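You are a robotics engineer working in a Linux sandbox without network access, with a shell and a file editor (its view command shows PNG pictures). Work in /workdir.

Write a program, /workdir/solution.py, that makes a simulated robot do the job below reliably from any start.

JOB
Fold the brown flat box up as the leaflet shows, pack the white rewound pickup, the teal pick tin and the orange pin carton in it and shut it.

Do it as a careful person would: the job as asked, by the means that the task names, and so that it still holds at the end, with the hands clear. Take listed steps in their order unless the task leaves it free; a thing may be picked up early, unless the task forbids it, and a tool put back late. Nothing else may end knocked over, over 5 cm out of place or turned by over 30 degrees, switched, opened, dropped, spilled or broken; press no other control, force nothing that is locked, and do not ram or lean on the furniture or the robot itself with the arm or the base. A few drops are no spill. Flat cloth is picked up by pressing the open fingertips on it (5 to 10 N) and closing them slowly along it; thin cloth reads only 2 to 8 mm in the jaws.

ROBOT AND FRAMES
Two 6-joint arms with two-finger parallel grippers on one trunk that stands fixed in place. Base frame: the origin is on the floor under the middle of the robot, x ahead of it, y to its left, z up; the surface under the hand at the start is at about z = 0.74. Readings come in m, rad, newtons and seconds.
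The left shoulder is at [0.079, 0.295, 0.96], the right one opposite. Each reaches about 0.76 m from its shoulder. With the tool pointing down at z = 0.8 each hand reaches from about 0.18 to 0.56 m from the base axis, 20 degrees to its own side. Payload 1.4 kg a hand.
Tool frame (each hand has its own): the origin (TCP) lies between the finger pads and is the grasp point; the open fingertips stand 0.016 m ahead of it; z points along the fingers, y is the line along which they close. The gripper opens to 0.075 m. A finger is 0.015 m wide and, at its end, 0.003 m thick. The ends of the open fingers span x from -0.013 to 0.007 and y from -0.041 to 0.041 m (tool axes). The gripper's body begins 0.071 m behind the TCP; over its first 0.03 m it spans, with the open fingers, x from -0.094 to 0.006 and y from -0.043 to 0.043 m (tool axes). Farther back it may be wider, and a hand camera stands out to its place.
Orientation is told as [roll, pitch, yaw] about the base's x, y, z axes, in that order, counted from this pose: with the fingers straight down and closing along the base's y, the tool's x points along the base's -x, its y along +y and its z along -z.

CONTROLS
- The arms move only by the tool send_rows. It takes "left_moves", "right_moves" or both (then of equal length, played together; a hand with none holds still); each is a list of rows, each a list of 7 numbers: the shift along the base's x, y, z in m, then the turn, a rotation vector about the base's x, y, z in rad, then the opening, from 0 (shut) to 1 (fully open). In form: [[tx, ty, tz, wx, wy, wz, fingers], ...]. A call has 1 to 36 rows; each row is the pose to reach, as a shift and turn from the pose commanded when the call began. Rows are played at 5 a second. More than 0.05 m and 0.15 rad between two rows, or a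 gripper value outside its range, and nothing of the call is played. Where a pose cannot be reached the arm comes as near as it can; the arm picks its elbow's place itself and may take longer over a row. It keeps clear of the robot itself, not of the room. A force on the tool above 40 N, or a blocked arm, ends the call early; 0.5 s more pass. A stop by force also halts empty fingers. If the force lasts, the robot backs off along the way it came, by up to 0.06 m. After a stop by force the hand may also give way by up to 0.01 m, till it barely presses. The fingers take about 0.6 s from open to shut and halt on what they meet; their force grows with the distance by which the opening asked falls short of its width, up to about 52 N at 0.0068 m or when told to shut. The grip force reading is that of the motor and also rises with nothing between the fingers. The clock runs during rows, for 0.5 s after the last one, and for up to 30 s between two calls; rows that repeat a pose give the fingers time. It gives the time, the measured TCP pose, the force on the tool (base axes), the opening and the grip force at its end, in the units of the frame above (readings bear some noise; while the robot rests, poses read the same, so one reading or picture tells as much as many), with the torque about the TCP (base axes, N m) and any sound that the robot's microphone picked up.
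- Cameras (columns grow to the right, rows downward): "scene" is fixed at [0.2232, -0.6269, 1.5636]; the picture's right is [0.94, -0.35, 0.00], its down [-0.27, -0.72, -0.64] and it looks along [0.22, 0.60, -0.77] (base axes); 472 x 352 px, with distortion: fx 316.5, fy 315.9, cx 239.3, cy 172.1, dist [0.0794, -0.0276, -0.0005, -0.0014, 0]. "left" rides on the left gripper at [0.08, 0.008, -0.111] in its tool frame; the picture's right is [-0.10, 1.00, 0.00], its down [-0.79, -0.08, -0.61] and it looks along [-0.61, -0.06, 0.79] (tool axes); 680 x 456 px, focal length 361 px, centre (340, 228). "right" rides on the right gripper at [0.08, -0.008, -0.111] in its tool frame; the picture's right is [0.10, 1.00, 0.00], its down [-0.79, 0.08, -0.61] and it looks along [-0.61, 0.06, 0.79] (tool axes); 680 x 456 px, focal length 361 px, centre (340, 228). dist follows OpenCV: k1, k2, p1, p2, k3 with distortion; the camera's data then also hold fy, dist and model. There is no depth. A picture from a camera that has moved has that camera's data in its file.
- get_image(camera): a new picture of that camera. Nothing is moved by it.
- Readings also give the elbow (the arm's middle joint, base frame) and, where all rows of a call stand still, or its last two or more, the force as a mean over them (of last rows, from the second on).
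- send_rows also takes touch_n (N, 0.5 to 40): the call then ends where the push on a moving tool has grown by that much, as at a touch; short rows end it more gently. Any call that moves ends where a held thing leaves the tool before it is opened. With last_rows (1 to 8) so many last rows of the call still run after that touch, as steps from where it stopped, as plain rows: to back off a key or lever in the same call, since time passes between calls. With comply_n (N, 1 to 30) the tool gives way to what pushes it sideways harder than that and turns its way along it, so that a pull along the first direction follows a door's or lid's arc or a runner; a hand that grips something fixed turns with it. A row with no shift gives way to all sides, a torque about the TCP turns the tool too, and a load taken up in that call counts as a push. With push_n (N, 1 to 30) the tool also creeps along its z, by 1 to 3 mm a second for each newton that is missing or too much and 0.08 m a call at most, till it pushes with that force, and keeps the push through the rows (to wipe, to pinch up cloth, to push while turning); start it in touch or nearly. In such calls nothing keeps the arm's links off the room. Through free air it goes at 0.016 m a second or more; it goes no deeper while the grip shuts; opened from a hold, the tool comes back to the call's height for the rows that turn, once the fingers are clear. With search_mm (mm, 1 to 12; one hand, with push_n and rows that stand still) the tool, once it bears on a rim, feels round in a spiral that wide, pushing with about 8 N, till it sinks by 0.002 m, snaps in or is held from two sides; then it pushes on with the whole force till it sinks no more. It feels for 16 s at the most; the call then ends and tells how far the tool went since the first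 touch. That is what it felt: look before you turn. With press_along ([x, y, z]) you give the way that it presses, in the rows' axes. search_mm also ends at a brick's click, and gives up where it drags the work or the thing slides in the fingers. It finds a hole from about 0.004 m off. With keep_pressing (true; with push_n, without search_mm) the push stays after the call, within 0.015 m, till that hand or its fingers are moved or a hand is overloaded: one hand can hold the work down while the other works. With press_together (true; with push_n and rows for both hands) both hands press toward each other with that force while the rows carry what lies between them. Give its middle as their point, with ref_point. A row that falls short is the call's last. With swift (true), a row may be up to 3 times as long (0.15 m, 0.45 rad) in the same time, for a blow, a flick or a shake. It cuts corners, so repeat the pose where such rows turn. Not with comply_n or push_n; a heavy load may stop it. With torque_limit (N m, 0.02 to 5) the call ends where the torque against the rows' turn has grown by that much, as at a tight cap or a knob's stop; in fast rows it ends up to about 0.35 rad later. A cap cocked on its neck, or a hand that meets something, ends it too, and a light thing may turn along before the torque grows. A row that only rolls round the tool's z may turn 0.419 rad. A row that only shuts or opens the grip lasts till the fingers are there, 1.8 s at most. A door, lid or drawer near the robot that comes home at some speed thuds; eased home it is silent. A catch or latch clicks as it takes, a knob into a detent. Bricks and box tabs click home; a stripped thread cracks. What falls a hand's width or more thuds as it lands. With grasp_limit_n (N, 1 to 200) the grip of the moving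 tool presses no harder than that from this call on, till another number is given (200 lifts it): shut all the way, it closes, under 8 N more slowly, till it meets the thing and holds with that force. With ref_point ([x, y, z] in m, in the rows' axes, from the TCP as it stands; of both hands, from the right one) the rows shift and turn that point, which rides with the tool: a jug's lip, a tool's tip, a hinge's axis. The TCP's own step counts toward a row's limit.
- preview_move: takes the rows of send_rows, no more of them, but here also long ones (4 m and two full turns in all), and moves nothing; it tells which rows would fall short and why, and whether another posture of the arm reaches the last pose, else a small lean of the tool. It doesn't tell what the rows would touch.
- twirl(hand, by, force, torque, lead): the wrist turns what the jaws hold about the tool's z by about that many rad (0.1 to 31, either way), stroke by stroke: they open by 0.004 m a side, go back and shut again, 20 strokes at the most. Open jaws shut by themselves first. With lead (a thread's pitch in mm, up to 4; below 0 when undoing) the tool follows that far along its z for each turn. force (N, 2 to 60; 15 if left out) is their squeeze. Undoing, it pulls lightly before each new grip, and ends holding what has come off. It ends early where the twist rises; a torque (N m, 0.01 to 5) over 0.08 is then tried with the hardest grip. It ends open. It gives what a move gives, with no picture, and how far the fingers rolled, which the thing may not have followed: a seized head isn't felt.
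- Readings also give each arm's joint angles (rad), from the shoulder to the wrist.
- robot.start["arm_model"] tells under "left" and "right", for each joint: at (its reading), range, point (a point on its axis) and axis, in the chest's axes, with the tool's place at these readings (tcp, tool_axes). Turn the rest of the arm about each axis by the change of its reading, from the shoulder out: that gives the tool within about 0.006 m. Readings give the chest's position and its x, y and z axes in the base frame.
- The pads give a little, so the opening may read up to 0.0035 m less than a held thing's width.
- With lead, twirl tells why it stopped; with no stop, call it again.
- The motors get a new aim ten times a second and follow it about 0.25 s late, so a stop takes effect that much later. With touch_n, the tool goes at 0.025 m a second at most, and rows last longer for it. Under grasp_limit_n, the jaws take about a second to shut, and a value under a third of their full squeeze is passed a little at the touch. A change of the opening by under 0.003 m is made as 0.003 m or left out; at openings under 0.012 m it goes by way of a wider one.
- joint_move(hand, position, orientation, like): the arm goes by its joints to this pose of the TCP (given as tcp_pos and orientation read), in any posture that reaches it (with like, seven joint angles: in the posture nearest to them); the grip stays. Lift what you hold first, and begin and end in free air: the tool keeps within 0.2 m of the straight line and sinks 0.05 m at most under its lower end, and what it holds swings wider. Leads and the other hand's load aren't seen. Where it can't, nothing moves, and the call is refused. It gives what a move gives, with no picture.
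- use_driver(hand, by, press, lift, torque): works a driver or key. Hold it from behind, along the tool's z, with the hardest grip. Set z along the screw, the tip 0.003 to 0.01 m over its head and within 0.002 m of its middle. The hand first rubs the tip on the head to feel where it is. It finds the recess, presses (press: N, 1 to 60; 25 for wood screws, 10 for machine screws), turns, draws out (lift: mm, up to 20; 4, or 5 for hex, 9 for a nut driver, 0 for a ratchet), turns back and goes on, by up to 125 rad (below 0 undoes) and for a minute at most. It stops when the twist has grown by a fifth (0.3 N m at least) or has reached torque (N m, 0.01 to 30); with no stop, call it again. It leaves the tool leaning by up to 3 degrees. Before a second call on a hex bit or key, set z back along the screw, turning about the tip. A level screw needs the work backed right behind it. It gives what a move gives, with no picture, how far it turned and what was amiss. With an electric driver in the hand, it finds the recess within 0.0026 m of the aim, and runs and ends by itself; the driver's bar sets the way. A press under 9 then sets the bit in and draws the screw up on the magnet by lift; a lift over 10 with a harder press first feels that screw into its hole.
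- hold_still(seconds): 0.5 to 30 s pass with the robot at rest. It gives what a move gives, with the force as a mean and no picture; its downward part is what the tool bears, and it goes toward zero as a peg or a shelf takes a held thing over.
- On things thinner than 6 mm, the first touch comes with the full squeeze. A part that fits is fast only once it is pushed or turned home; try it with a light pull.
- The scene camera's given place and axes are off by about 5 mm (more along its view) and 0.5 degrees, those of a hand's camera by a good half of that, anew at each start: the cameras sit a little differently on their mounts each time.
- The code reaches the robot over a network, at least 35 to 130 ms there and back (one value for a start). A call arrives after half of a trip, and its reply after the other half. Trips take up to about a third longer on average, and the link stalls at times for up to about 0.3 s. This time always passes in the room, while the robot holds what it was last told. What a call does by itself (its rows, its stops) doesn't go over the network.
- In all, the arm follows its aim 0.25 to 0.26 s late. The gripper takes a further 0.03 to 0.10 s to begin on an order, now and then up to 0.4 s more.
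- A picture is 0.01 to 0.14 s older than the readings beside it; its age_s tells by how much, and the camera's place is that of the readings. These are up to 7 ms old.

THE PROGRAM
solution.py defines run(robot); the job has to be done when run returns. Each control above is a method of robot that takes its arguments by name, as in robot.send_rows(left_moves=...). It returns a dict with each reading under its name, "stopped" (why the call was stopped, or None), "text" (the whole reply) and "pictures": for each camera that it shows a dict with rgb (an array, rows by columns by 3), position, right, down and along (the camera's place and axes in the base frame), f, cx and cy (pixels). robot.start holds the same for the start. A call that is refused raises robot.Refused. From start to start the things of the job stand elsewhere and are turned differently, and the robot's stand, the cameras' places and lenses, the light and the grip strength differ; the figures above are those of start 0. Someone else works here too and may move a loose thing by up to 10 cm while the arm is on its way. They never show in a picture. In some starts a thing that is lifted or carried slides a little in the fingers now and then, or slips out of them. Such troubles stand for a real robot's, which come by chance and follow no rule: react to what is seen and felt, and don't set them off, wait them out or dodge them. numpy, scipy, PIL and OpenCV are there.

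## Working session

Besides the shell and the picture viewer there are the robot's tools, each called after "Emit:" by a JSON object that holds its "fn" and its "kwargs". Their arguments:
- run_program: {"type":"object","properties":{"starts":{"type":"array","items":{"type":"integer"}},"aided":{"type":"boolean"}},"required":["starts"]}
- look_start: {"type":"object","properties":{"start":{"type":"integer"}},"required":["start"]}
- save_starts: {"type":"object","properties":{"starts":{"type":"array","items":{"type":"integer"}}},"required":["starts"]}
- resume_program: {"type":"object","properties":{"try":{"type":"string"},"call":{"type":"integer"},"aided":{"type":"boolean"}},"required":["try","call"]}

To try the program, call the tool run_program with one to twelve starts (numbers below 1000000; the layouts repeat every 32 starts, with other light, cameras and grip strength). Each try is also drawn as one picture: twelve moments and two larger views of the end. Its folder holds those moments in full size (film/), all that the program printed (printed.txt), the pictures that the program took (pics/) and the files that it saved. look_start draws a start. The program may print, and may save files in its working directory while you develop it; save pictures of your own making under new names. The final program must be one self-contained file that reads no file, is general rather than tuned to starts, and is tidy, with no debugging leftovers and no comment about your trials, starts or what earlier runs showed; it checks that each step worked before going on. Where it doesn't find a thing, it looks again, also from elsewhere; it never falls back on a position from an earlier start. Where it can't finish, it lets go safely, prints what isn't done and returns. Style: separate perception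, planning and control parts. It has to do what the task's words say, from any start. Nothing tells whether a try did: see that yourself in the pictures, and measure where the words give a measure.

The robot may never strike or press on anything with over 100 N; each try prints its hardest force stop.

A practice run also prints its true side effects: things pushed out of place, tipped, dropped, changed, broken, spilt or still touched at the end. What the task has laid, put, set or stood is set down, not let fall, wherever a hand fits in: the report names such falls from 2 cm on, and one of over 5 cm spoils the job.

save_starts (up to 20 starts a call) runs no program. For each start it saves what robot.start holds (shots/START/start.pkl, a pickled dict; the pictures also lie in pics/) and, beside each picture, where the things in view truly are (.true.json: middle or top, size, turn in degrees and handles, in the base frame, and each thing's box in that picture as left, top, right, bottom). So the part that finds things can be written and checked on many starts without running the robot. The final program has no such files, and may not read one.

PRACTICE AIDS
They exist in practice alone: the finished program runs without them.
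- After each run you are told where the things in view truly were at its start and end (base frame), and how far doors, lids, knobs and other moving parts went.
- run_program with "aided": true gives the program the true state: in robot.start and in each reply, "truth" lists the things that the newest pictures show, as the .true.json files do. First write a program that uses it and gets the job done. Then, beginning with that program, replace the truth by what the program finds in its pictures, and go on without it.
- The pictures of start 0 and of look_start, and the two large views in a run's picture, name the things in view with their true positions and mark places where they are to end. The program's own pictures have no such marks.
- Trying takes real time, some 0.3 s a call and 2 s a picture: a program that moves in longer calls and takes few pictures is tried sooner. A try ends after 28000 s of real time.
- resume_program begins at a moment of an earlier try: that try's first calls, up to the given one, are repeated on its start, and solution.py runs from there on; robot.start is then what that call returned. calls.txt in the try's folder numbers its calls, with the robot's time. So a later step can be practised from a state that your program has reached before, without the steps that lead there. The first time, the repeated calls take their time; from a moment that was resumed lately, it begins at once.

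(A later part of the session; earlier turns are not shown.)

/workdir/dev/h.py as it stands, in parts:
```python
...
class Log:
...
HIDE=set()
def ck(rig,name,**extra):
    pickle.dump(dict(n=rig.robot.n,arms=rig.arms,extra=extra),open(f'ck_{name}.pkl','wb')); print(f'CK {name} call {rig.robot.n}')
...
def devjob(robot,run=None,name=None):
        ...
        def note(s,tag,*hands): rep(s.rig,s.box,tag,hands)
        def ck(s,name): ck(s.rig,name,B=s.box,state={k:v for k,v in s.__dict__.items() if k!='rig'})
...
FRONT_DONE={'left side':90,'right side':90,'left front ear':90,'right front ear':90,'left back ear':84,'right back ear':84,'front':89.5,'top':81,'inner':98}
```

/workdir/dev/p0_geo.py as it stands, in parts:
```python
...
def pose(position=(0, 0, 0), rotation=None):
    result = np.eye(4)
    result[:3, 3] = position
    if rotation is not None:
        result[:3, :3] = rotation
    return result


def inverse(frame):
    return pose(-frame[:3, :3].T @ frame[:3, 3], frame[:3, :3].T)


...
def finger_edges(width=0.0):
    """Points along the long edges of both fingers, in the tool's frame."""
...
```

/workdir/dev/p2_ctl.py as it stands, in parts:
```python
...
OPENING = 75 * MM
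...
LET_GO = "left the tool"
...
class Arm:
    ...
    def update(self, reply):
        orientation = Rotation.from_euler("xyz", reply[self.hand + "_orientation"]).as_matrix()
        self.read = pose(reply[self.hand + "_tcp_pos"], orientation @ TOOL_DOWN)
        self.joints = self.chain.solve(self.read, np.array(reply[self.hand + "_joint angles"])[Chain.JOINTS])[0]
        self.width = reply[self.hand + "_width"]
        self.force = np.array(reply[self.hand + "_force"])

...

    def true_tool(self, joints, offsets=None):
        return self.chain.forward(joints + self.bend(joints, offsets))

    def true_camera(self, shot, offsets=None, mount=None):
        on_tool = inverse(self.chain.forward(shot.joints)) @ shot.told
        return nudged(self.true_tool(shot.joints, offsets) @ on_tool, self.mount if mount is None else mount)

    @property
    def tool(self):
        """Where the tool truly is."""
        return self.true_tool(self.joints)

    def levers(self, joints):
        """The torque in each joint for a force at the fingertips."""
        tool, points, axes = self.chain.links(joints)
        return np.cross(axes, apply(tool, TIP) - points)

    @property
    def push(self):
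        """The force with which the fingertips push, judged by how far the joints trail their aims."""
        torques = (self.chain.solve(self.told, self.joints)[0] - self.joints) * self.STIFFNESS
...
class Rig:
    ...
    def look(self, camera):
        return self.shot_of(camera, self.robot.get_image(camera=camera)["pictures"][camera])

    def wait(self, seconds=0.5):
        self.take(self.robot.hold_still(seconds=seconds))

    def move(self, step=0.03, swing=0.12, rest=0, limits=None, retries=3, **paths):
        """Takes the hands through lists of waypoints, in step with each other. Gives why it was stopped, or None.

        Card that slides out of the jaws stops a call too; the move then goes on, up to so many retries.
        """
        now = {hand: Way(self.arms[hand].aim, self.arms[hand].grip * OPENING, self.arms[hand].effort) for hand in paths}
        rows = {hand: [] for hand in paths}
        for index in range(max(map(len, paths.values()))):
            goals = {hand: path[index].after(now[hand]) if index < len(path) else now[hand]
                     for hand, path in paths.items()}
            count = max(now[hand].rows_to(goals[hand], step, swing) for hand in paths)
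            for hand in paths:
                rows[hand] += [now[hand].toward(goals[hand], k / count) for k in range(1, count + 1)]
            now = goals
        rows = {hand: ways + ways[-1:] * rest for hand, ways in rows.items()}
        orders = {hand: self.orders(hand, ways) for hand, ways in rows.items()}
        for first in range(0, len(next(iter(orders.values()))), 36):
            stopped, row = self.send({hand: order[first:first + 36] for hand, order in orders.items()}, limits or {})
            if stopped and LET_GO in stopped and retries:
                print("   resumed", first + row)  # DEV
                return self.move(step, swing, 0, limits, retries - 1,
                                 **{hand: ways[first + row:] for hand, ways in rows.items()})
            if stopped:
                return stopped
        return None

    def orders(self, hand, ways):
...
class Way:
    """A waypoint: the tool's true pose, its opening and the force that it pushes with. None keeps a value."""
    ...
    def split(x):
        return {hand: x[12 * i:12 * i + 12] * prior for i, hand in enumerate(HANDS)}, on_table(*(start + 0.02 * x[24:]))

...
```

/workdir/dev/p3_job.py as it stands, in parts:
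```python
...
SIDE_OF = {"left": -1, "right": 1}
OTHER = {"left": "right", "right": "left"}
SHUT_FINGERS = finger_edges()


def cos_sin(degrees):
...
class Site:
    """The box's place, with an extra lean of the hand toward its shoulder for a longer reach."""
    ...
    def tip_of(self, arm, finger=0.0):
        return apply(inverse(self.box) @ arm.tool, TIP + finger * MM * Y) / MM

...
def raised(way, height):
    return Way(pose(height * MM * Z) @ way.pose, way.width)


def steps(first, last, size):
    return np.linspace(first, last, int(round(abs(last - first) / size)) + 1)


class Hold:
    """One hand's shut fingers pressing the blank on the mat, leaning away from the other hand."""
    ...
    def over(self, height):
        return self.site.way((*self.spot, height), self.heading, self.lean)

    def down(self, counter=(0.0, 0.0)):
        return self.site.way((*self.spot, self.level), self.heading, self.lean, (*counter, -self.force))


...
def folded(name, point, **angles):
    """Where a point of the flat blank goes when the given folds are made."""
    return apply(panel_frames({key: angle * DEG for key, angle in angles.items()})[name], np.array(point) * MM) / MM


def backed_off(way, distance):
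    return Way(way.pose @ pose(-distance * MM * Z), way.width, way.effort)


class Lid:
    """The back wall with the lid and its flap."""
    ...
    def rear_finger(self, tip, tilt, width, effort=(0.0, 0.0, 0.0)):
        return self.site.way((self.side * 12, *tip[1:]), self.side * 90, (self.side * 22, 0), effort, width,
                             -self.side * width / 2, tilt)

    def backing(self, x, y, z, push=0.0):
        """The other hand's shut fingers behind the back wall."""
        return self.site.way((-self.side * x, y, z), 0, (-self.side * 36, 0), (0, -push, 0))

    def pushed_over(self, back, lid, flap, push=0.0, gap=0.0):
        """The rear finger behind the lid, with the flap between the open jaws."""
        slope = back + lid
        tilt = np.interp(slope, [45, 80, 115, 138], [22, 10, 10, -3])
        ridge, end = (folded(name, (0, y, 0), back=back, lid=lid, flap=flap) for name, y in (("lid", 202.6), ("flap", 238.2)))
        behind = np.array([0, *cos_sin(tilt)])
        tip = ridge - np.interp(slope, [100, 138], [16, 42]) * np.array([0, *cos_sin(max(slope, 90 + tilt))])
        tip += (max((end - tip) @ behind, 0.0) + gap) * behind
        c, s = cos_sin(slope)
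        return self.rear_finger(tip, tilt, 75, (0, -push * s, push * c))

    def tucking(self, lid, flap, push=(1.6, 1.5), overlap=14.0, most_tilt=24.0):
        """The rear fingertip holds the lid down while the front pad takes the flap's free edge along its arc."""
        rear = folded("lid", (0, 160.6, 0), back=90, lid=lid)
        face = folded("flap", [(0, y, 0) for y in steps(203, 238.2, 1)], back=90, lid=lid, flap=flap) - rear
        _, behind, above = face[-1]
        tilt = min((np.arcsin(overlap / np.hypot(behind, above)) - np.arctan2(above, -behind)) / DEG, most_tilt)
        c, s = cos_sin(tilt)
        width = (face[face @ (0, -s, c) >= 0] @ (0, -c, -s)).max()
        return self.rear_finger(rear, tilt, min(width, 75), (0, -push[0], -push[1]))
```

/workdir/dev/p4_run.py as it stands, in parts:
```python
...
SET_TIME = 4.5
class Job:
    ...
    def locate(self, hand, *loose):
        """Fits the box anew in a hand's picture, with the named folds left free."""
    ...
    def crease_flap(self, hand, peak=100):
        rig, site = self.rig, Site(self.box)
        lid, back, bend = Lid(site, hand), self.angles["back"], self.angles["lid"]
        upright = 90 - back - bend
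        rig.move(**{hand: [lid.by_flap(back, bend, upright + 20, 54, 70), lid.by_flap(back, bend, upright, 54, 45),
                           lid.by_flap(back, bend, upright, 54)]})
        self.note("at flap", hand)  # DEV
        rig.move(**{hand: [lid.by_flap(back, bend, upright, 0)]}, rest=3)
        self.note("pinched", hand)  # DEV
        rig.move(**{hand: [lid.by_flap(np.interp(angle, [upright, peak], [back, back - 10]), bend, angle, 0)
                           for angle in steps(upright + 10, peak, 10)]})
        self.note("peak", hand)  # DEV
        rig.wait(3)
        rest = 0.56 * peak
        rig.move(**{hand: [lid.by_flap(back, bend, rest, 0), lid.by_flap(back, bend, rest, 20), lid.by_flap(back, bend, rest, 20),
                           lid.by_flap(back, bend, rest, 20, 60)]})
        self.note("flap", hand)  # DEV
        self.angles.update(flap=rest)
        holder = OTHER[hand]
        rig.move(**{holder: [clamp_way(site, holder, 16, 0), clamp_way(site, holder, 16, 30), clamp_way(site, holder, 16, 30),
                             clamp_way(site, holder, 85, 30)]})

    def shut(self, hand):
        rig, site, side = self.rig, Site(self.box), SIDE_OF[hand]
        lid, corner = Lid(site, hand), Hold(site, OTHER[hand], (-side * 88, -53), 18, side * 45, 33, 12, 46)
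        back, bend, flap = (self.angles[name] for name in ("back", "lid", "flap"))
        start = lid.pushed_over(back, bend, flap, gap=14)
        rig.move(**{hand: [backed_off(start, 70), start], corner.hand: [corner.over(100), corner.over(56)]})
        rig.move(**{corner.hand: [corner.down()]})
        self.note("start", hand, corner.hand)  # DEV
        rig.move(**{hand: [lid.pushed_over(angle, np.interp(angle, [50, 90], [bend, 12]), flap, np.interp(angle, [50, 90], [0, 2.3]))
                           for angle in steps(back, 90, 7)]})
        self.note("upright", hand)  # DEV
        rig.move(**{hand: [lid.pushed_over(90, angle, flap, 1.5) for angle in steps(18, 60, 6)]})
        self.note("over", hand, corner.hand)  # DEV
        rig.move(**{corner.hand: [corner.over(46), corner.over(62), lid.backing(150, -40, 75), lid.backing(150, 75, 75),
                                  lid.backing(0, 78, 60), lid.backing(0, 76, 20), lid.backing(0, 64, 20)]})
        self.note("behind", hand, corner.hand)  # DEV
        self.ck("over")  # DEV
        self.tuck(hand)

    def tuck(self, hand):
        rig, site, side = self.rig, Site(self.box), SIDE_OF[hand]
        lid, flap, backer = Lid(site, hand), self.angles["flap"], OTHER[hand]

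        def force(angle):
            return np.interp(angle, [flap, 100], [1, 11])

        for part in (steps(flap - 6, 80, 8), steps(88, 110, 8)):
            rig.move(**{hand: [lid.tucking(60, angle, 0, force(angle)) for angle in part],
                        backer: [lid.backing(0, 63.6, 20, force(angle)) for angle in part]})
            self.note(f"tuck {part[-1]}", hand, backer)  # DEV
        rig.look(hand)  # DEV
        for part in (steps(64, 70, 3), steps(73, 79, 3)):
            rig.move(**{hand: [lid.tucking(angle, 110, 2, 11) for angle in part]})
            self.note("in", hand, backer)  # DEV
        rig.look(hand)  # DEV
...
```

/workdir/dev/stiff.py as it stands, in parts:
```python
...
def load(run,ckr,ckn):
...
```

View /workdir/tmp/m.png

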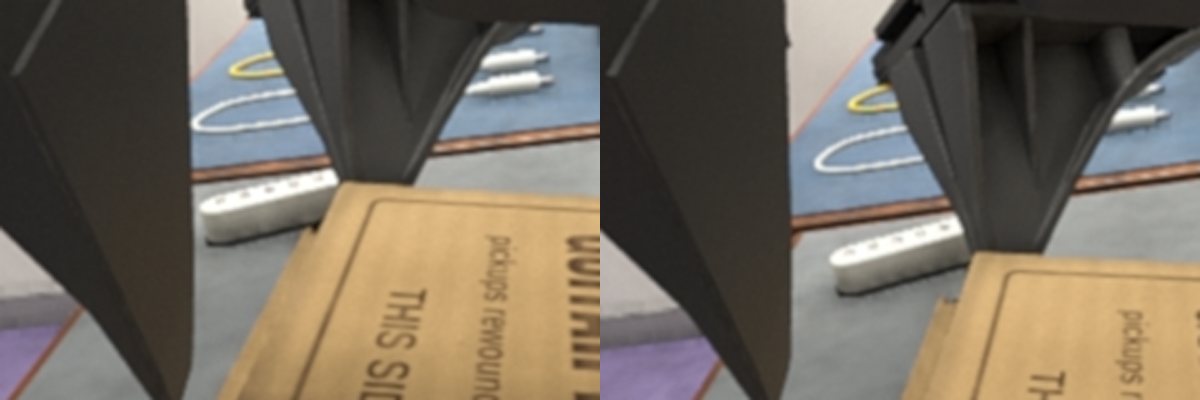

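```bash
cd /workdir/dev; python - <<'E'
s=open('p2_ctl.py').read()
old=s[s.index("            if stopped and LET_GO in stopped"):s.index("            if stopped:\n                return stopped")]
new='''            if stopped and LET_GO in stopped and retries:
                print("   resumed", first + row)  # DEV
                left_over = {hand: ways[first + row:] for hand, ways in rows.items()}
                return self.move(step, swing, 0, limits, retries - 1, **{**pushing, **left_over})
'''
s=s.replace(old,new)
s=s.replace('''        now = {hand: Way(self.arms[hand].aim, self.arms[hand].grip * OPENING, self.arms[hand].effort) for hand in paths}
''','''        now = {hand: self.arms[hand].way for hand in paths}
        pushing = {hand: [arm.way] for hand, arm in self.arms.items() if arm.effort.any()}
''')
s=s.replace('''            if stopped:
                arm.told, arm.aim, arm.effort = arm.read, arm.tool, np.zeros(3)
        return stopped, row''','''        if stopped:
            for arm in self.arms.values():
                arm.told, arm.aim, arm.effort = arm.read, arm.tool, np.zeros(3)
        return stopped, row''')
s=s.replace('''    def levers(self, joints):''','''    @property
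    def way(self):
        """The waypoint that it was last given."""
        return Way(self.aim, self.grip * OPENING, self.effort)

    def levers(self, joints):''')
open('p2_ctl.py','w').write(s)
E
python - <<'E'
import pickle
L=pickle.load(open('/workdir/runs/048_start23/log.pkl','rb'))
for i,(n,k,o) in enumerate(L):
    if n=='send_rows' and 4<=i<=10: print(i+129,o['left_tcp_pos'],o['left_force'],o['stopped'])
print(L[8][2]['text'][:1500])
E
cat > /workdir/solution.py <<'E'
import sys; sys.path.insert(0,'/workdir/dev')
from h import *
from p3_job import *
HIDE.update('LS RS lfe rfe FW top IW'.split())
@main
def run(robot):
    j=devjob(robot,'050_start23','pressed'); hand='right'; side=1
    rig, site = j.rig, Site(j.box); lid=Lid(site,hand)
    a=rig.arms['left']; a.told,a.aim,a.effort=a.read,a.tool,np.zeros(3)
    rig.move(left=[Way(pose((0,.02,.005))@a.aim),Way(pose((0,.07,.05))@a.aim)]); j.note('left off',hand)
    rig.move(right=[lid.rear_finger((0,19.7,46),-12,75,(0,-2,-26))],rest=2); j.note('p2',hand)
    rig.look(hand); j.ck('pressed')
    rig.wait(6); j.note('held')
    for z,f in ((46,-6),(46,0),(50,0),(55,0),(62,0),(75,0)):
        rig.move(right=[lid.rear_finger((0,19.7,z),-12,75,(0,0,f))]); j.note(f'up{z}',hand)
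    j.rig.wait(20); j.note('end'); j.rig.look('right')
E
```

```text
133 [0.3269, 0.072, 0.8002] [-2.4, 5.7, 25.9] None
135 [0.327, 0.0716, 0.8001] [-2.8, 5.8, 25.0] None
136 [0.3271, 0.0715, 0.8002] [-1.5, 7.7, 25.9] None
137 [0.3298, 0.0663, 0.8077] [-1.8, 1.2, 4.4] stopped in row 3 (right hand): the held thing left the tool; the commanded pose is now the measured one
138 [0.33, 0.0665, 0.8074] [-1.6, 0.5, 5.2] None
139 [0.3307, 0.0654, 0.8091] [-0.7, 0.6, 0.9] stopped in row 3 (right hand): the held thing left the tool; the commanded pose is now the measured one
time: 381.5
left_tcp_pos: [0.3298, 0.0663, 0.8077]
left_orientation: [-0.625, 0.281, 0.711]
left_force: [-1.8, 1.2, 4.4]
left_wrist_torque: [-0.06, -0.04, 0.0]
left_width: 0.0
left_gripper_force: 44.2
left_joint angles: [0.384, 0.387, 0.0, 2.438, -0.175, 1.084, 1.311]
left_elbow: [0.1709, 0.2549, 1.204]
right_tcp_pos: [0.3696, -0.0401, 0.8355]
right_orientation: [-0.23, -0.395, 1.698]
right_force: [-0.2, 0.4, 1.6]
right_wrist_torque: [-0.06, 0.03, -0.06]
right_width: 0.0548
right_gripper_force: 1.4
right_joint angles: [0.705, 0.38, 0.0, 1.997, 0.349, 1.381, -0.908]
right_elbow: [0.1499, -0.2232, 1.205]
right joints allow a turn about the tool's z of: [3.142, -1.047]
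chest position: [-0.0, 0.0001, 0.96]
chest axes: [[1.0, 0.0, 0.0001], [0.0, 1.0, 0.0], [-0.0001, 0.0, 1.0]]
stopped in row 3 (right hand): the held thing left the tool; the commanded pose is now the measured one
```

Emit:
{"fn": "resume_program", "kwargs": {"try": "050_start23", "call": 154, "aided": true}}

```text
start 23: the program ran to its end; ended at 433 s after 12 calls; force stops 2, the hardest at 42 N; side effects: none; picture: runs/051_start23/film.png
truly, at the start (base frame, m): brown flat box middle [0.388, -0.02, 0.741], turned -92.0 degrees; white rewound pickup middle [0.276, 0.185, 0.749], turned 19.0 degrees; brown flat box inside top [0.39, -0.02, 0.743], turned -92.0 degrees; teal pick tin middle [0.32, -0.238, 0.748], turned 25.0 degrees; orange pin carton middle [0.537, -0.254, 0.748], turned -43.0 degrees; brown flat box left front ear middle [0.311, 0.1, 0.741], turned to -0.0 degrees (shut 90.0, open 0.0); brown flat box inner wall middle [0.261, -0.016, 0.741], turned to -0.0 degrees (shut 90.0, open 0.0); brown flat box wall top middle [0.285, -0.017, 0.741], turned to -0.0 degrees (shut 90.0, open 0.0); brown flat box front wall middle [0.31, -0.018, 0.741], turned to -0.0 degrees (shut 90.0, open 0.0); brown flat box left side middle [0.392, 0.098, 0.741], turned to 0.0 degrees (shut 90.0, open 0.0); brown flat box right front ear middle [0.304, -0.136, 0.741], turned to -0.0 degrees (shut 90.0, open 0.0); brown flat box right side middle [0.384, -0.138, 0.741], turned to 0.0 degrees (shut 90.0, open 0.0); brown flat box left back ear middle [0.469, 0.095, 0.741], turned to 0.0 degrees (shut 90.0, open 0.0); brown flat box back wall middle [0.466, -0.023, 0.741], turned to -0.0 degrees (shut 90.0, open 0.0); brown flat box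 right back ear middle [0.462, -0.14, 0.741], turned to 0.0 degrees (shut 90.0, open 0.0); small valve middle [0.358, -0.379, 0.778], turned -90.0 degrees
truly, at the end (base frame, m): brown flat box middle [0.364, -0.032, 0.741], turned -93.0 degrees; white rewound pickup middle [0.276, 0.185, 0.749], turned 19.0 degrees; brown flat box inside top [0.366, -0.032, 0.743], turned -93.0 degrees; orange pin carton middle [0.537, -0.254, 0.748], turned -43.0 degrees; brown flat box lid middle [0.371, -0.032, 0.781], turned to 96.3 degrees (shut 90.0, open 0.0); brown flat box left side middle [0.369, 0.065, 0.763], turned to 89.9 degrees (shut 90.0, open 0.0); brown flat box wall top middle [0.31, -0.029, 0.784], turned to 91.4 degrees (shut 90.0, open 0.0); brown flat box left lid wing middle [0.375, 0.057, 0.766], turned to 100.1 degrees (shut 90.0, open 0.0); brown flat box inner wall middle [0.314, -0.029, 0.763], turned to 87.7 degrees (shut 90.0, open 0.0); brown flat box lid flap middle [0.319, -0.029, 0.761], turned to 83.1 degrees (shut 90.0, open 0.0); brown flat box front wall middle [0.307, -0.028, 0.763], turned to 89.3 degrees (shut 90.0, open 0.0); brown flat box back wall middle [0.421, -0.035, 0.763], turned to 87.3 degrees (shut 90.0, open 0.0); brown flat box right side middle [0.358, -0.128, 0.763], turned to 89.9 degrees (shut 90.0, open 0.0); brown flat box left back ear middle [0.421, 0.037, 0.763], turned to 89.4 degrees (shut 90.0, open 0.0); white power plug middle [0.377, 0.326, 0.745], turned 90.0 degrees; white power lead middle [0.266, 0.35, 0.742]
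truly, parts that move: brown flat box left front ear turns from 90 (shut) to 0 (open) degrees: -0 at the start, -0 to -0 on the way, -0 at the end; brown flat box inner wall turns from 90 (shut) to 0 (open) degrees: -0 at the start, -0 to 87.9 on the way, 87.7 at the end; brown flat box wall top turns from 90 (shut) to 0 (open) degrees: -0 at the start, -0 to 91.5 on the way, 91.4 at the end; brown flat box front wall turns from 90 (shut) to 0 (open) degrees: -0 at the start, -0 to 89.3 on the way, 89.3 at the end; brown flat box left side turns from 90 (shut) to 0 (open) degrees: 0 at the start, 0 to 90 on the way, 89.9 at the end; brown flat box right front ear turns from 90 (shut) to 0 (open) degrees: -0 at the start, -0 to 89.5 on the way, 89.5 at the end; brown flat box right side turns from 90 (shut) to 0 (open) degrees: 0 at the start, 0 to 89.9 on the way, 89.9 at the end; brown flat box left back ear turns from 90 (shut) to 0 (open) degrees: 0 at the start, 0 to 89.4 on the way, 89.4 at the end
[155] left off: lbe=89 BW=88 lid=95 flap=84 lw=100 box[364, -32, 741] -93 t0 |r tip[15.7, -16.4, 50.7] P[0.0, 0.0, 0.0] w75 STOP stopped in row 2 (right hand): the force on the tool passed its limit at 40 N (the readings are from after the stop); the commanded pose is now the measured one
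[156] p2: lbe=89 BW=87 lid=96 flap=83 lw=100 box[364, -32, 741] -93 t0 |r tip[16.7, -14.8, 50.0] P[0.0, 0.0, 0.0] w75 STOP stopped in row 8 (right hand): the force on the tool passed its limit at 42 N (the readings are from after the stop); the commanded pose is now the measured one
CK pressed call 157
[158] held: lbe=89 BW=87 lid=96 flap=83 lw=100 box[364, -32, 741] -93 t0
[159] up46: lbe=89 BW=87 lid=96 flap=83 lw=100 box[364, -32, 741] -93 t0 |r tip[17.0, -14.6, 49.8] P[-1.0, -0.5, -3.4] w75
[160] up46: lbe=89 BW=87 lid=96 flap=83 lw=100 box[364, -32, 741] -93 t0 |r tip[15.0, -15.3, 51.4] P[-0.7, -0.4, 1.8] w75
[161] up50: lbe=89 BW=87 lid=96 flap=83 lw=100 box[364, -32, 741] -93 t0 |r tip[15.3, -15.4, 52.3] P[0.4, -0.2, 5.6] w75
[162] up55: lbe=89 BW=87 lid=96 flap=83 lw=100 box[364, -32, 741] -93 t0 |r tip[16.5, -17.7, 53.6] P[1.4, 0.5, 9.8] w75
[163] up62: lbe=89 BW=87 lid=96 flap=83 lw=100 box[364, -32, 741] -93 t0 |r tip[17.8, -20.0, 60.5] P[0.9, 1.0, 9.8] w75
[164] up75: lbe=89 BW=87 lid=96 flap=83 lw=100 box[364, -32, 741] -93 t0 |r tip[18.1, -19.8, 73.3] P[1.1, 1.0, 10.2] w75
[165] end: lbe=89 BW=87 lid=96 flap=83 lw=100 box[364, -32, 741] -93 t0
```

```bash
cd /workdir/dev; cat >> p3_job.py <<'E'

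    def shoehorn(self, y, z, tilt, width, effort=(0.0, 0.0)):
        """The front fingertip at a point by the front wall, while the rear finger comes down on the lid."""
        return self.site.way((self.side * 12, y, z), self.side * 90, (self.side * 22, 0), (0, *effort), width,
                             self.side * width / 2, tilt)
E
cat > /workdir/solution.py <<'E'
import sys; sys.path.insert(0,'/workdir/dev')
from h import *
from p3_job import *
HIDE.update('LS RS lfe rfe lbe rbe FW top IW lw rw'.split())
@main
def run(robot):
    j=devjob(robot,'048_start23','bent'); hand='right'; side=1
    rig, site = j.rig, Site(j.box); lid=Lid(site,hand); arm=rig.arms[hand]
    a=rig.arms['left']; a.told,a.aim,a.effort=a.read,a.tool,np.zeros(3)
    rig.move(left=[Way(pose((0,.0,.02))@a.aim),Way(pose((0,.07,.06))@a.aim)]); j.note('left off',hand)
    def note(t):
        z=(inverse(j.box)@arm.tool)[:3,2]
        j.note(f'{t} front{site.tip_of(arm,arm.width*500).round(0)} t{np.degrees(np.arctan2(z[1],-z[2])):.0f} g{rig.reply["right_gripper_force"]}',hand)
    for aa in ((52,56,60),(64,68,71)):
        rig.move(right=[lid.tucking(a,112,(1.6,1.5),most_tilt=60) for a in aa],step=.01); note(f'in {aa[-1]}')
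    rig.look(hand); j.ck('in')
    for w in ((-36,36,35,56,(-1,-1)),(-41,36,26,62,(-1,-2)),(-43,36,20,62,(-2.5,-12)),(-44,37,15,62,(-2.5,-14)),(-46,46,4,62,(-2,-14)),(-48,52,-5,62,(-2,-14))):
        rig.move(right=[lid.shoehorn(*w)],step=.01,swing=.06); note(f'horn {w[2]}')
    rig.look(hand)
    rig.wait(3)
    rig.move(right=[lid.shoehorn(-48,54,-5,62),lid.shoehorn(-48,100,-5,62)]); j.note('off',hand)
    j.rig.wait(10); j.note('end')
E
```

```text
(no output)
```

Emit:
{"fn": "resume_program", "kwargs": {"try": "048_start23", "call": 143, "aided": true}}

```text
start 23: the program ran to its end; ended at 417 s after 15 calls; force stops 0; side effects: flat box lid is still touched; picture: runs/052_start23/film.png
truly, at the start (base frame, m): brown flat box middle [0.388, -0.02, 0.741], turned -92.0 degrees; white rewound pickup middle [0.276, 0.185, 0.749], turned 19.0 degrees; brown flat box inside top [0.39, -0.02, 0.743], turned -92.0 degrees; teal pick tin middle [0.32, -0.238, 0.748], turned 25.0 degrees; orange pin carton middle [0.537, -0.254, 0.748], turned -43.0 degrees; brown flat box left front ear middle [0.311, 0.1, 0.741], turned to -0.0 degrees (shut 90.0, open 0.0); brown flat box inner wall middle [0.261, -0.016, 0.741], turned to -0.0 degrees (shut 90.0, open 0.0); brown flat box wall top middle [0.285, -0.017, 0.741], turned to -0.0 degrees (shut 90.0, open 0.0); brown flat box front wall middle [0.31, -0.018, 0.741], turned to -0.0 degrees (shut 90.0, open 0.0); brown flat box left side middle [0.392, 0.098, 0.741], turned to 0.0 degrees (shut 90.0, open 0.0); brown flat box right front ear middle [0.304, -0.136, 0.741], turned to -0.0 degrees (shut 90.0, open 0.0); brown flat box right side middle [0.384, -0.138, 0.741], turned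 to 0.0 degrees (shut 90.0, open 0.0); brown flat box left back ear middle [0.469, 0.095, 0.741], turned to 0.0 degrees (shut 90.0, open 0.0); brown flat box back wall middle [0.466, -0.023, 0.741], turned to -0.0 degrees (shut 90.0, open 0.0); brown flat box right back ear middle [0.462, -0.14, 0.741], turned to 0.0 degrees (shut 90.0, open 0.0); small valve middle [0.358, -0.379, 0.778], turned -90.0 degrees
truly, at the end (base frame, m): brown flat box middle [0.327, -0.025, 0.741], turned -96.0 degrees; white rewound pickup middle [0.276, 0.185, 0.749], turned 19.0 degrees; brown flat box inside top [0.329, -0.025, 0.743], turned -96.0 degrees; teal pick tin middle [0.32, -0.238, 0.748], turned 25.0 degrees; orange pin carton middle [0.537, -0.254, 0.748], turned -43.0 degrees; brown flat box lid flap middle [0.381, -0.03, 0.885], turned to 64.7 degrees (shut 90.0, open 0.0); brown flat box lid middle [0.403, -0.032, 0.828], turned to 41.1 degrees (shut 90.0, open 0.0); brown flat box right lid wing middle [0.378, -0.122, 0.829], turned to 90.9 degrees (shut 90.0, open 0.0); brown flat box back wall middle [0.396, -0.032, 0.759], turned to 55.1 degrees (shut 90.0, open 0.0); brown flat box right back ear middle [0.374, -0.102, 0.763], turned to 86.9 degrees (shut 90.0, open 0.0); brown flat box left lid wing middle [0.396, 0.058, 0.829], turned to 101.0 degrees (shut 90.0, open 0.0); brown flat box left side middle [0.337, 0.071, 0.763], turned to 89.9 degrees (shut 90.0, open 0.0); brown flat box wall top middle [0.274, -0.019, 0.784], turned to 91.0 degrees (shut 90.0, open 0.0); brown flat box left back ear middle [0.389, 0.041, 0.763], turned to 87.0 degrees (shut 90.0, open 0.0); brown flat box right side middle [0.317, -0.121, 0.763], turned to 89.7 degrees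 (shut 90.0, open 0.0); brown flat box inner wall middle [0.278, -0.02, 0.763], turned to 88.1 degrees (shut 90.0, open 0.0)
truly, parts that move: brown flat box left front ear turns from 90 (shut) to 0 (open) degrees: -0 at the start, -0 to -0 on the way, -0 at the end; brown flat box inner wall turns from 90 (shut) to 0 (open) degrees: -0 at the start, -0 to 88.1 on the way, 88.1 at the end; brown flat box wall top turns from 90 (shut) to 0 (open) degrees: -0 at the start, -0 to 91.2 on the way, 91 at the end; brown flat box front wall turns from 90 (shut) to 0 (open) degrees: -0 at the start, -0 to 89.3 on the way, 89.3 at the end; brown flat box left side turns from 90 (shut) to 0 (open) degrees: 0 at the start, 0 to 89.9 on the way, 89.9 at the end; brown flat box right front ear turns from 90 (shut) to 0 (open) degrees: -0 at the start, -0 to 89.5 on the way, 89.5 at the end; brown flat box right side turns from 90 (shut) to 0 (open) degrees: 0 at the start, 0 to 89.7 on the way, 89.7 at the end; brown flat box left back ear turns from 90 (shut) to 0 (open) degrees: 0 at the start, 0 to 90 on the way, 87 at the end
[144] left off: BW=91 lid=48 flap=111 box[389, -26, 741] -91 t0 |r tip[11.6, -10.7, 76.1] P[-0.3, -0.6, -2.1] w44
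[145] in 60 front[ 12. -34.  48.] t36 g3.4: BW=91 lid=60 flap=112 box[389, -26, 741] -91 t0 |r tip[11.9, -16.3, 61.3] P[-0.7, 1.9, -3.8] w44
[146] in 71 front[ 11. -31.  35.] t48 g1.2: BW=90 lid=69 flap=109 box[389, -25, 741] -91 t0 |r tip[11.5, -16.6, 50.8] P[-1.6, 5.2, -6.3] w43
CK in call 147
[148] horn 35 front[ 11. -36.  36.] t36 g1.5: BW=88 lid=65 flap=64 box[389, -25, 741] -91 t0 |r tip[11.0, -13.0, 52.8] P[-0.2, -0.9, -2.6] w56
[149] horn 26 front[  9. -33.  40.] t28 g1.5: BW=83 lid=65 flap=65 box[389, -24, 741] -91 t0 |r tip[9.1, -5.8, 54.0] P[0.6, -4.0, -0.2] w62
[150] horn 20 front[ 13. -35.  36.] t23 g9.1: BW=83 lid=70 flap=61 box[390, -24, 747] -91 t6 |r tip[13.1, -5.4, 48.7] P[0.7, -9.9, -6.0] w64
[151] horn 15 front[ 15. -31.  36.] t19 g9.9: BW=83 lid=71 flap=66 box[391, -24, 752] -91 t11 |r tip[14.2, -0.9, 47.0] P[0.2, -9.9, -6.7] w64
[152] horn 4 front[ 12. -18.  44.] t11 g7.3: BW=83 lid=70 flap=80 box[394, -23, 761] -91 t21 |r tip[11.6, 13.0, 50.3] P[1.2, -11.9, -3.3] w63
[153] horn -5 front[11. -7. 47.] t5 g6.8: BW=83 lid=70 flap=92 box[397, -23, 767] -92 t27 |r tip[10.0, 24.1, 49.8] P[0.7, -12.5, -4.0] w63
   resumed 5
[157] off: BW=55 lid=41 flap=65 box[327, -25, 741] -96 t0 |r tip[12.8, -16.7, 96.3] P[0.2, -0.3, 1.3] w62
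[158] end: BW=55 lid=41 flap=65 box[327, -25, 741] -96 t0
```

```bash
cd /workdir/dev; python - <<'E'
s=open('p3_job.py').read()
s=s[:s.index("    def tucking(self")]
s=s.replace("np.interp(slope, [100, 138], [16, 42])","np.interp(slope, [100, 138], [16, 47])").replace("[22, 10, 10, -3]","[22, 10, 10, -7]")
a=s.index("    def backing(self"); b=s.index("    def pushed_over")
s=s[:a]+s[b:]
s+='''    def touched(self, arm):
        """The lid's angle and the spot on it, judged by the rear fingertip that rests there."""
        _, y, z = self.site.tip_of(arm, -self.side * arm.width / MM / 2) - folded("lid", (0, 99.8, 1.5), back=UPRIGHT)
        radius = np.hypot(y, z)
        return np.arctan2(z, y) / DEG + 1.5 / radius / DEG - UPRIGHT, 99.8 + radius

    def pressed(self, spot, lid, tilt, width, push=(0.0, 0.0)):
        """The rear fingertip on a spot of the lid, pushing toward the front and down."""
        return self.rear_finger(folded("lid", (0, spot, 0), back=UPRIGHT, lid=lid), tilt, width, (0, -push[0], -push[1]))

    def tucking(self, spot, lid, flap, push, overlap=9.0):
        """The rear fingertip holds the lid while the front pad takes the flap's free edge along its arc.

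        The edge sticks on the pad, overlap above the fingertip.
        """
        _, behind, above = (folded("flap", (0, 238.2, 0), back=UPRIGHT, lid=lid, flap=flap)
                            - folded("lid", (0, spot, 0), back=UPRIGHT, lid=lid))
        span = np.hypot(behind, above)
        tilt = (np.arcsin(overlap / span) - np.arctan2(above, -behind)) / DEG
        return self.pressed(spot, lid, tilt, min(np.sqrt(span ** 2 - overlap ** 2), 75), push)
'''
s=s.replace('SHUT_FINGERS = finger_edges()\n','SHUT_FINGERS = finger_edges()\nUPRIGHT = 91.0\n')
open('p3_job.py','w').write(s)
s=open('p4_run.py').read()
s=s[:s.index("    def shut(self, hand):")]
s+='''    def shut(self, hand):
        rig, site, side = self.rig, Site(self.box), SIDE_OF[hand]
        lid, corner = Lid(site, hand), Hold(site, OTHER[hand], (-side * 88, -53), 14, side * 45, 33, 12, 46)
        back, bend, flap = (self.angles[name] for name in ("back", "lid", "flap"))
        start = lid.pushed_over(back, bend, flap, gap=14)
        rig.move(**{hand: [backed_off(start, 70), start], corner.hand: [corner.over(100), corner.over(56)]})
        rig.move(**{corner.hand: [corner.down()]})
        rig.move(**{hand: [lid.pushed_over(angle, np.interp(angle, [50, 90], [bend, 12]), flap, np.interp(angle, [50, 90], [0, 2.3]))
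                           for angle in steps(back, 90, 7)]
                    + [lid.pushed_over(90, angle, flap, 2.3) for angle in steps(18, 48, 6)]}, rest=1)
        self.note("over", hand, corner.hand)  # DEV
        self.ck("over")  # DEV
        self.tuck(hand, corner)

    def tuck(self, hand, corner):
        rig, lid = self.rig, Lid(corner.site, hand)
        angle, spot = lid.touched(rig.arms[hand])
        print(angle, spot)  # DEV
        bending = [lid.tucking(spot, angle, flap, (1.6, 1.5)) for flap in steps(self.angles["flap"] - 4, 119, 8)]
        rig.move(**{hand: bending}, step=0.01)
        self.note("bent", hand)  # DEV
        rig.move(**{hand: [lid.tucking(spot, lid_angle, 119, (1.6, 1.5)) for lid_angle in steps(angle, 72, 4)],
                    corner.hand: [corner.over(46), corner.over(60), raised(corner.over(60), 40)]}, step=0.02)
        self.note("dipped", hand)  # DEV
        self.ck("dipped")  # DEV
        width = bending[-1].width / MM
        for lid_angle, tilt, wider, push in ((73, 32, 0, (4, 7)), (75, 25, 1, (4, 9)), (78, 14, 2, (3, 8)), (81, 6, 6, (2, 6)), (86, -2, 14, (2, 6)), (91, -7, 14, (2, 14))):
            rig.move(**{hand: [lid.pressed(spot, lid_angle, tilt, width + wider, push)]}, step=0.01, swing=0.06)
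            self.note(f"peel {tilt} g{rig.reply['right_gripper_force']}", hand)  # DEV
        rig.wait(SET_TIME + 1)
        rest = lid.pressed(spot, 90, -7, width + 14)
        rig.move(**{hand: [rest, raised(rest, 12), raised(rest, 70)]}, step=0.01)
        self.note("shut", hand)  # DEV
'''
open('p4_run.py','w').write(s)
E
cat > /workdir/solution.py <<'E'
import sys; sys.path.insert(0,'/workdir/dev')
from h import *
from p3_job import *
HIDE.update('LS RS lfe rfe lbe rbe FW top IW lw rw'.split())
@main
def run(robot):
    j=devjob(robot,'043_start23','flap'); hand='right'; side=1
    j.angles.update(FRONT_DONE); j.angles.update({'left wing':100,'right wing':92,'back':43,'lid':0,'flap':56})
    j.locate(hand,'back','lid','flap'); j.angles.update(flap=56,lid=0)
    j.shut(hand); j.rig.wait(10); j.note('end')
E
```

```text
(no output)
```

Emit:
{"fn": "resume_program", "kwargs": {"try": "043_start23", "call": 129, "aided": true}}

```text
start 23: the program ran to its end; ended at 409 s after 15 calls; force stops 0; side effects: none; picture: runs/053_start23/film.png
truly, at the start (base frame, m): brown flat box middle [0.388, -0.02, 0.741], turned -92.0 degrees; white rewound pickup middle [0.276, 0.185, 0.749], turned 19.0 degrees; brown flat box inside top [0.39, -0.02, 0.743], turned -92.0 degrees; teal pick tin middle [0.32, -0.238, 0.748], turned 25.0 degrees; orange pin carton middle [0.537, -0.254, 0.748], turned -43.0 degrees; brown flat box left front ear middle [0.311, 0.1, 0.741], turned to -0.0 degrees (shut 90.0, open 0.0); brown flat box inner wall middle [0.261, -0.016, 0.741], turned to -0.0 degrees (shut 90.0, open 0.0); brown flat box wall top middle [0.285, -0.017, 0.741], turned to -0.0 degrees (shut 90.0, open 0.0); brown flat box front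 wall middle [0.31, -0.018, 0.741], turned to -0.0 degrees (shut 90.0, open 0.0); brown flat box left side middle [0.392, 0.098, 0.741], turned to 0.0 degrees (shut 90.0, open 0.0); brown flat box right front ear middle [0.304, -0.136, 0.741], turned to -0.0 degrees (shut 90.0, open 0.0); brown flat box right side middle [0.384, -0.138, 0.741], turned to 0.0 degrees (shut 90.0, open 0.0); brown flat box left back ear middle [0.469, 0.095, 0.741], turned to 0.0 degrees (shut 90.0, open 0.0); brown flat box back wall middle [0.466, -0.023, 0.741], turned to -0.0 degrees (shut 90.0, open 0.0); brown flat box right back ear middle [0.462, -0.14, 0.741], turned to 0.0 degrees (shut 90.0, open 0.0); small valve middle [0.358, -0.379, 0.778], turned -90.0 degrees
truly, at the end (base frame, m): brown flat box middle [0.379, -0.029, 0.741], turned -91.0 degrees; white rewound pickup middle [0.276, 0.185, 0.749], turned 19.0 degrees; brown flat box inside top [0.38, -0.029, 0.743], turned -91.0 degrees; teal pick tin middle [0.32, -0.238, 0.748], turned 25.0 degrees; orange pin carton middle [0.537, -0.254, 0.748], turned -43.0 degrees; brown flat box left front ear middle [0.326, 0.042, 0.763], turned to 89.5 degrees (shut 90.0, open 0.0); brown flat box lid middle [0.386, -0.029, 0.781], turned to 96.3 degrees (shut 90.0, open 0.0); brown flat box wall top middle [0.325, -0.028, 0.785], turned to 82.8 degrees (shut 90.0, open 0.0); brown flat box left side middle [0.38, 0.068, 0.763], turned to 89.9 degrees (shut 90.0, open 0.0); brown flat box inner wall middle [0.329, -0.028, 0.764], turned to 96.2 degrees (shut 90.0, open 0.0); brown flat box lid flap middle [0.333, -0.028, 0.761], turned to 83.2 degrees (shut 90.0, open 0.0); brown flat box front wall middle [0.322, -0.028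, 0.763], turned to 89.3 degrees (shut 90.0, open 0.0); brown flat box back wall middle [0.436, -0.03, 0.763], turned to 87.3 degrees (shut 90.0, open 0.0); brown flat box right lid wing middle [0.382, -0.121, 0.766], turned to 90.9 degrees (shut 90.0, open 0.0); brown flat box left back ear middle [0.433, 0.042, 0.763], turned to 89.4 degrees (shut 90.0, open 0.0); brown flat box right side middle [0.377, -0.125, 0.763], turned to 89.9 degrees (shut 90.0, open 0.0)
truly, parts that move: brown flat box left front ear turns from 90 (shut) to 0 (open) degrees: -0 at the start, -0 to 90.1 on the way, 89.5 at the end; brown flat box inner wall turns from 90 (shut) to 0 (open) degrees: -0 at the start, -0 to 98 on the way, 96.2 at the end; brown flat box wall top turns from 90 (shut) to 0 (open) degrees: -0 at the start, -0 to 82.8 on the way, 82.8 at the end; brown flat box front wall turns from 90 (shut) to 0 (open) degrees: -0 at the start, -0 to 90.6 on the way, 89.3 at the end; brown flat box left side turns from 90 (shut) to 0 (open) degrees: 0 at the start, 0 to 89.9 on the way, 89.9 at the end; brown flat box right front ear turns from 90 (shut) to 0 (open) degrees: -0 at the start, -0 to -0 on the way, -0 at the end; brown flat box right side turns from 90 (shut) to 0 (open) degrees: 0 at the start, 0 to 89.9 on the way, 89.9 at the end; brown flat box left back ear turns from 90 (shut) to 0 (open) degrees: 0 at the start, 0 to 89.4 on the way, 89.4 at the end
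  fit 202 0.81 [2.4 0.5 0.8] 0.0 {'back': 42, 'lid': -3, 'flap': 62}
[133] over: BW=91 lid=46 flap=55 box[388, -25, 741] -91 t0 |r tip[11.1, -20.9, 87.9] P[0.2, -1.8, -1.0] w72 |l tip[-92.4, -59.2, 41.0] P[1.3, 0.7, -14.5] w0
CK over call 133
46.80136931609323 156.15973613614867
[134] bent: BW=90 lid=43 flap=114 box[388, -25, 741] -91 t0 |r tip[11.1, -3.8, 77.8] P[0.2, -3.3, -0.1] w45
[135] dipped: BW=91 lid=67 flap=114 box[388, -26, 741] -91 t0 |r tip[11.0, -14.1, 49.3] P[-0.8, 1.2, -5.6] w45
CK dipped call 135
[136] peel 32 g12.2: BW=83 lid=69 flap=112 box[388, -26, 741] -91 t0 |r tip[13.1, -10.1, 52.8] P[1.6, -12.3, -2.1] w46
[137] peel 25 g12.9: BW=83 lid=69 flap=110 box[389, -25, 744] -91 t3 |r tip[13.6, -7.2, 56.0] P[0.3, -12.6, -5.1] w47
[138] peel 14 g11.4: BW=84 lid=76 flap=109 box[392, -25, 758] -91 t17 |r tip[11.7, 3.0, 60.9] P[-0.3, -13.1, -3.4] w48
[139] peel 6 g8.2: BW=91 lid=75 flap=115 box[394, -26, 741] -90 t0 |r tip[12.3, -13.5, 51.9] P[0.9, -6.4, -0.3] w51
[140] peel -2 g0.1: BW=87 lid=95 flap=85 box[379, -29, 741] -91 t0 |r tip[13.7, -30.3, 45.5] P[1.2, -2.8, 0.3] w58
[141] peel -7 g0.0: BW=87 lid=96 flap=83 box[379, -29, 741] -91 t0 |r tip[16.1, -29.8, 44.0] P[0.0, -2.6, -9.4] w58
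[143] shut: BW=87 lid=96 flap=83 box[379, -29, 741] -91 t0 |r tip[13.6, -28.3, 116.5] P[-0.1, -0.5, 2.3] w58
[144] end: BW=87 lid=96 flap=83 box[379, -29, 741] -91 t0
```

```bash
cd /workdir/dev; python - <<'E'
s=open('p3_job.py').read()
s=s[:s.index("    def tucking(self")]
s=s.replace("np.interp(slope, [100, 138], [16, 47])","np.interp(slope, [100, 138], [16, 42])")
s+='''    def tucking(self, spot, lid, flap, push, radius=30.0):
        """The rear fingertip holds the lid while the front one bends the flap. Both stick where they touch."""
        _, behind, above = (folded("flap", (0, 202.6 + radius, 0), back=UPRIGHT, lid=lid, flap=flap)
                            - folded("lid", (0, spot, 0), back=UPRIGHT, lid=lid))
        return self.pressed(spot, lid, -np.arctan2(above, -behind) / DEG, np.hypot(behind, above), push)
'''
s=s.replace("[45, 80, 115, 138], [22, 10, 10, -7]","[45, 80, 115, 138], [22, 10, 10, -10]")
open('p3_job.py','w').write(s)
s=open('p4_run.py').read()
a=s.index("        bending = [lid.tucking"); b=s.index("        rig.wait(SET_TIME + 1)")
s=s[:a]+'''        bending = [lid.tucking(spot, angle, flap, (1.4, 1.5), self.radius) for flap in steps(self.angles["flap"] - 4, 114, 6)]
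        for k in range(0, len(bending), 3):  # DEV
            rig.move(**{hand: bending[k:k + 3]}, step=0.01)
            self.note(f"bent g{rig.reply['right_gripper_force']}", hand)  # DEV
        rig.move(**{hand: [lid.tucking(spot, lid_angle, 114, (1.4, 1.5), self.radius) for lid_angle in steps(angle, 75, 4)],
                    corner.hand: [corner.over(46), corner.over(60), raised(corner.over(60), 40)]}, step=0.02)
        self.note("dipped", hand)  # DEV
        self.ck("dipped")  # DEV
        width = bending[-1].width / MM
        for lid_angle, tilt, wider, push in ((77, 18, 3, (2, 4)), (79, 11, 7, (2, 5)), (82, 4, 12, (2, 5)), (86, -2, 18, (2, 6)), (91, -7, 18, (2, 14))):
            rig.move(**{hand: [lid.pressed(spot, lid_angle, tilt, width + wider, push)]}, step=0.01, swing=0.06)
            self.note(f"peel {tilt} g{rig.reply['right_gripper_force']}", hand)  # DEV
'''+s[b:].replace("width + 14","width + 18")
s=s.replace("rest = 0.56 * peak","rest = 0.57 * peak")
open('p4_run.py','w').write(s)
E
cat > /workdir/solution.py <<'E'
import sys; sys.path.insert(0,'/workdir/dev')
from h import *
from p3_job import *
HIDE.update('LS RS lfe rfe lbe rbe FW top IW lw rw'.split())
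@main
def run(robot):
    j=devjob(robot,'043_start23','back'); hand='right'; side=1; j.radius=30
    print(j.angles); j.angles.update(back=46,lid=0)
    j.crease_flap(hand,120)
    j.angles.update(FRONT_DONE); j.angles.update({'left wing':100,'right wing':92,'back':43,'lid':0,'flap':68})
    j.ck('flap')
    j.locate(hand,'back','lid','flap'); j.angles.update(flap=68,lid=0)
    j.shut(hand); j.rig.wait(10); j.note('end')
E
grep -n "crease_flap\|angles" /workdir/runs/043_start23/solution.py; grep -n "at flap" -A8 /workdir/runs/043_start23/printed.txt | cut -c1-200
```

```text
10:    j.crease_flap('right'); j.ck('flap')
25:[124] at flap: LS=90 lfe=90 lbe=86 rbe=86 FW=90 top=82 IW=99 BW=46 lw=101 rw=91 box[388, -24, 742] -90 t0 |r tip[41.8, 158.7, 113.6] P[0.2, 0.1, 0.1] w54
26-[125] pinched: LS=90 lfe=90 lbe=86 rbe=86 FW=90 top=82 IW=99 BW=41 lid=4 flap=46 lw=101 rw=91 box[387, -24, 741] -90 t0 |r tip[41.4, 161.4, 115.0] P[1.6, -1.4, 1.1] w3
27-[126] peak: LS=90 lfe=90 lbe=85 rbe=84 FW=90 top=82 IW=99 BW=33 lid=2 flap=99 lw=101 rw=91 box[387, -24, 741] -90 t0 |r tip[41.4, 167.8, 90.3] P[-0.9, 2.1, -0.9] w3
28-[128] flap: LS=90 lfe=90 lbe=86 rbe=86 FW=90 top=82 IW=99 BW=41 lid=1 flap=56 lw=101 rw=91 box[387, -24, 742] -90 t0 |r tip[81.5, 149.6, 156.0] P[0.6, -0.6, 1.4] w20
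29-CK flap call 129
```

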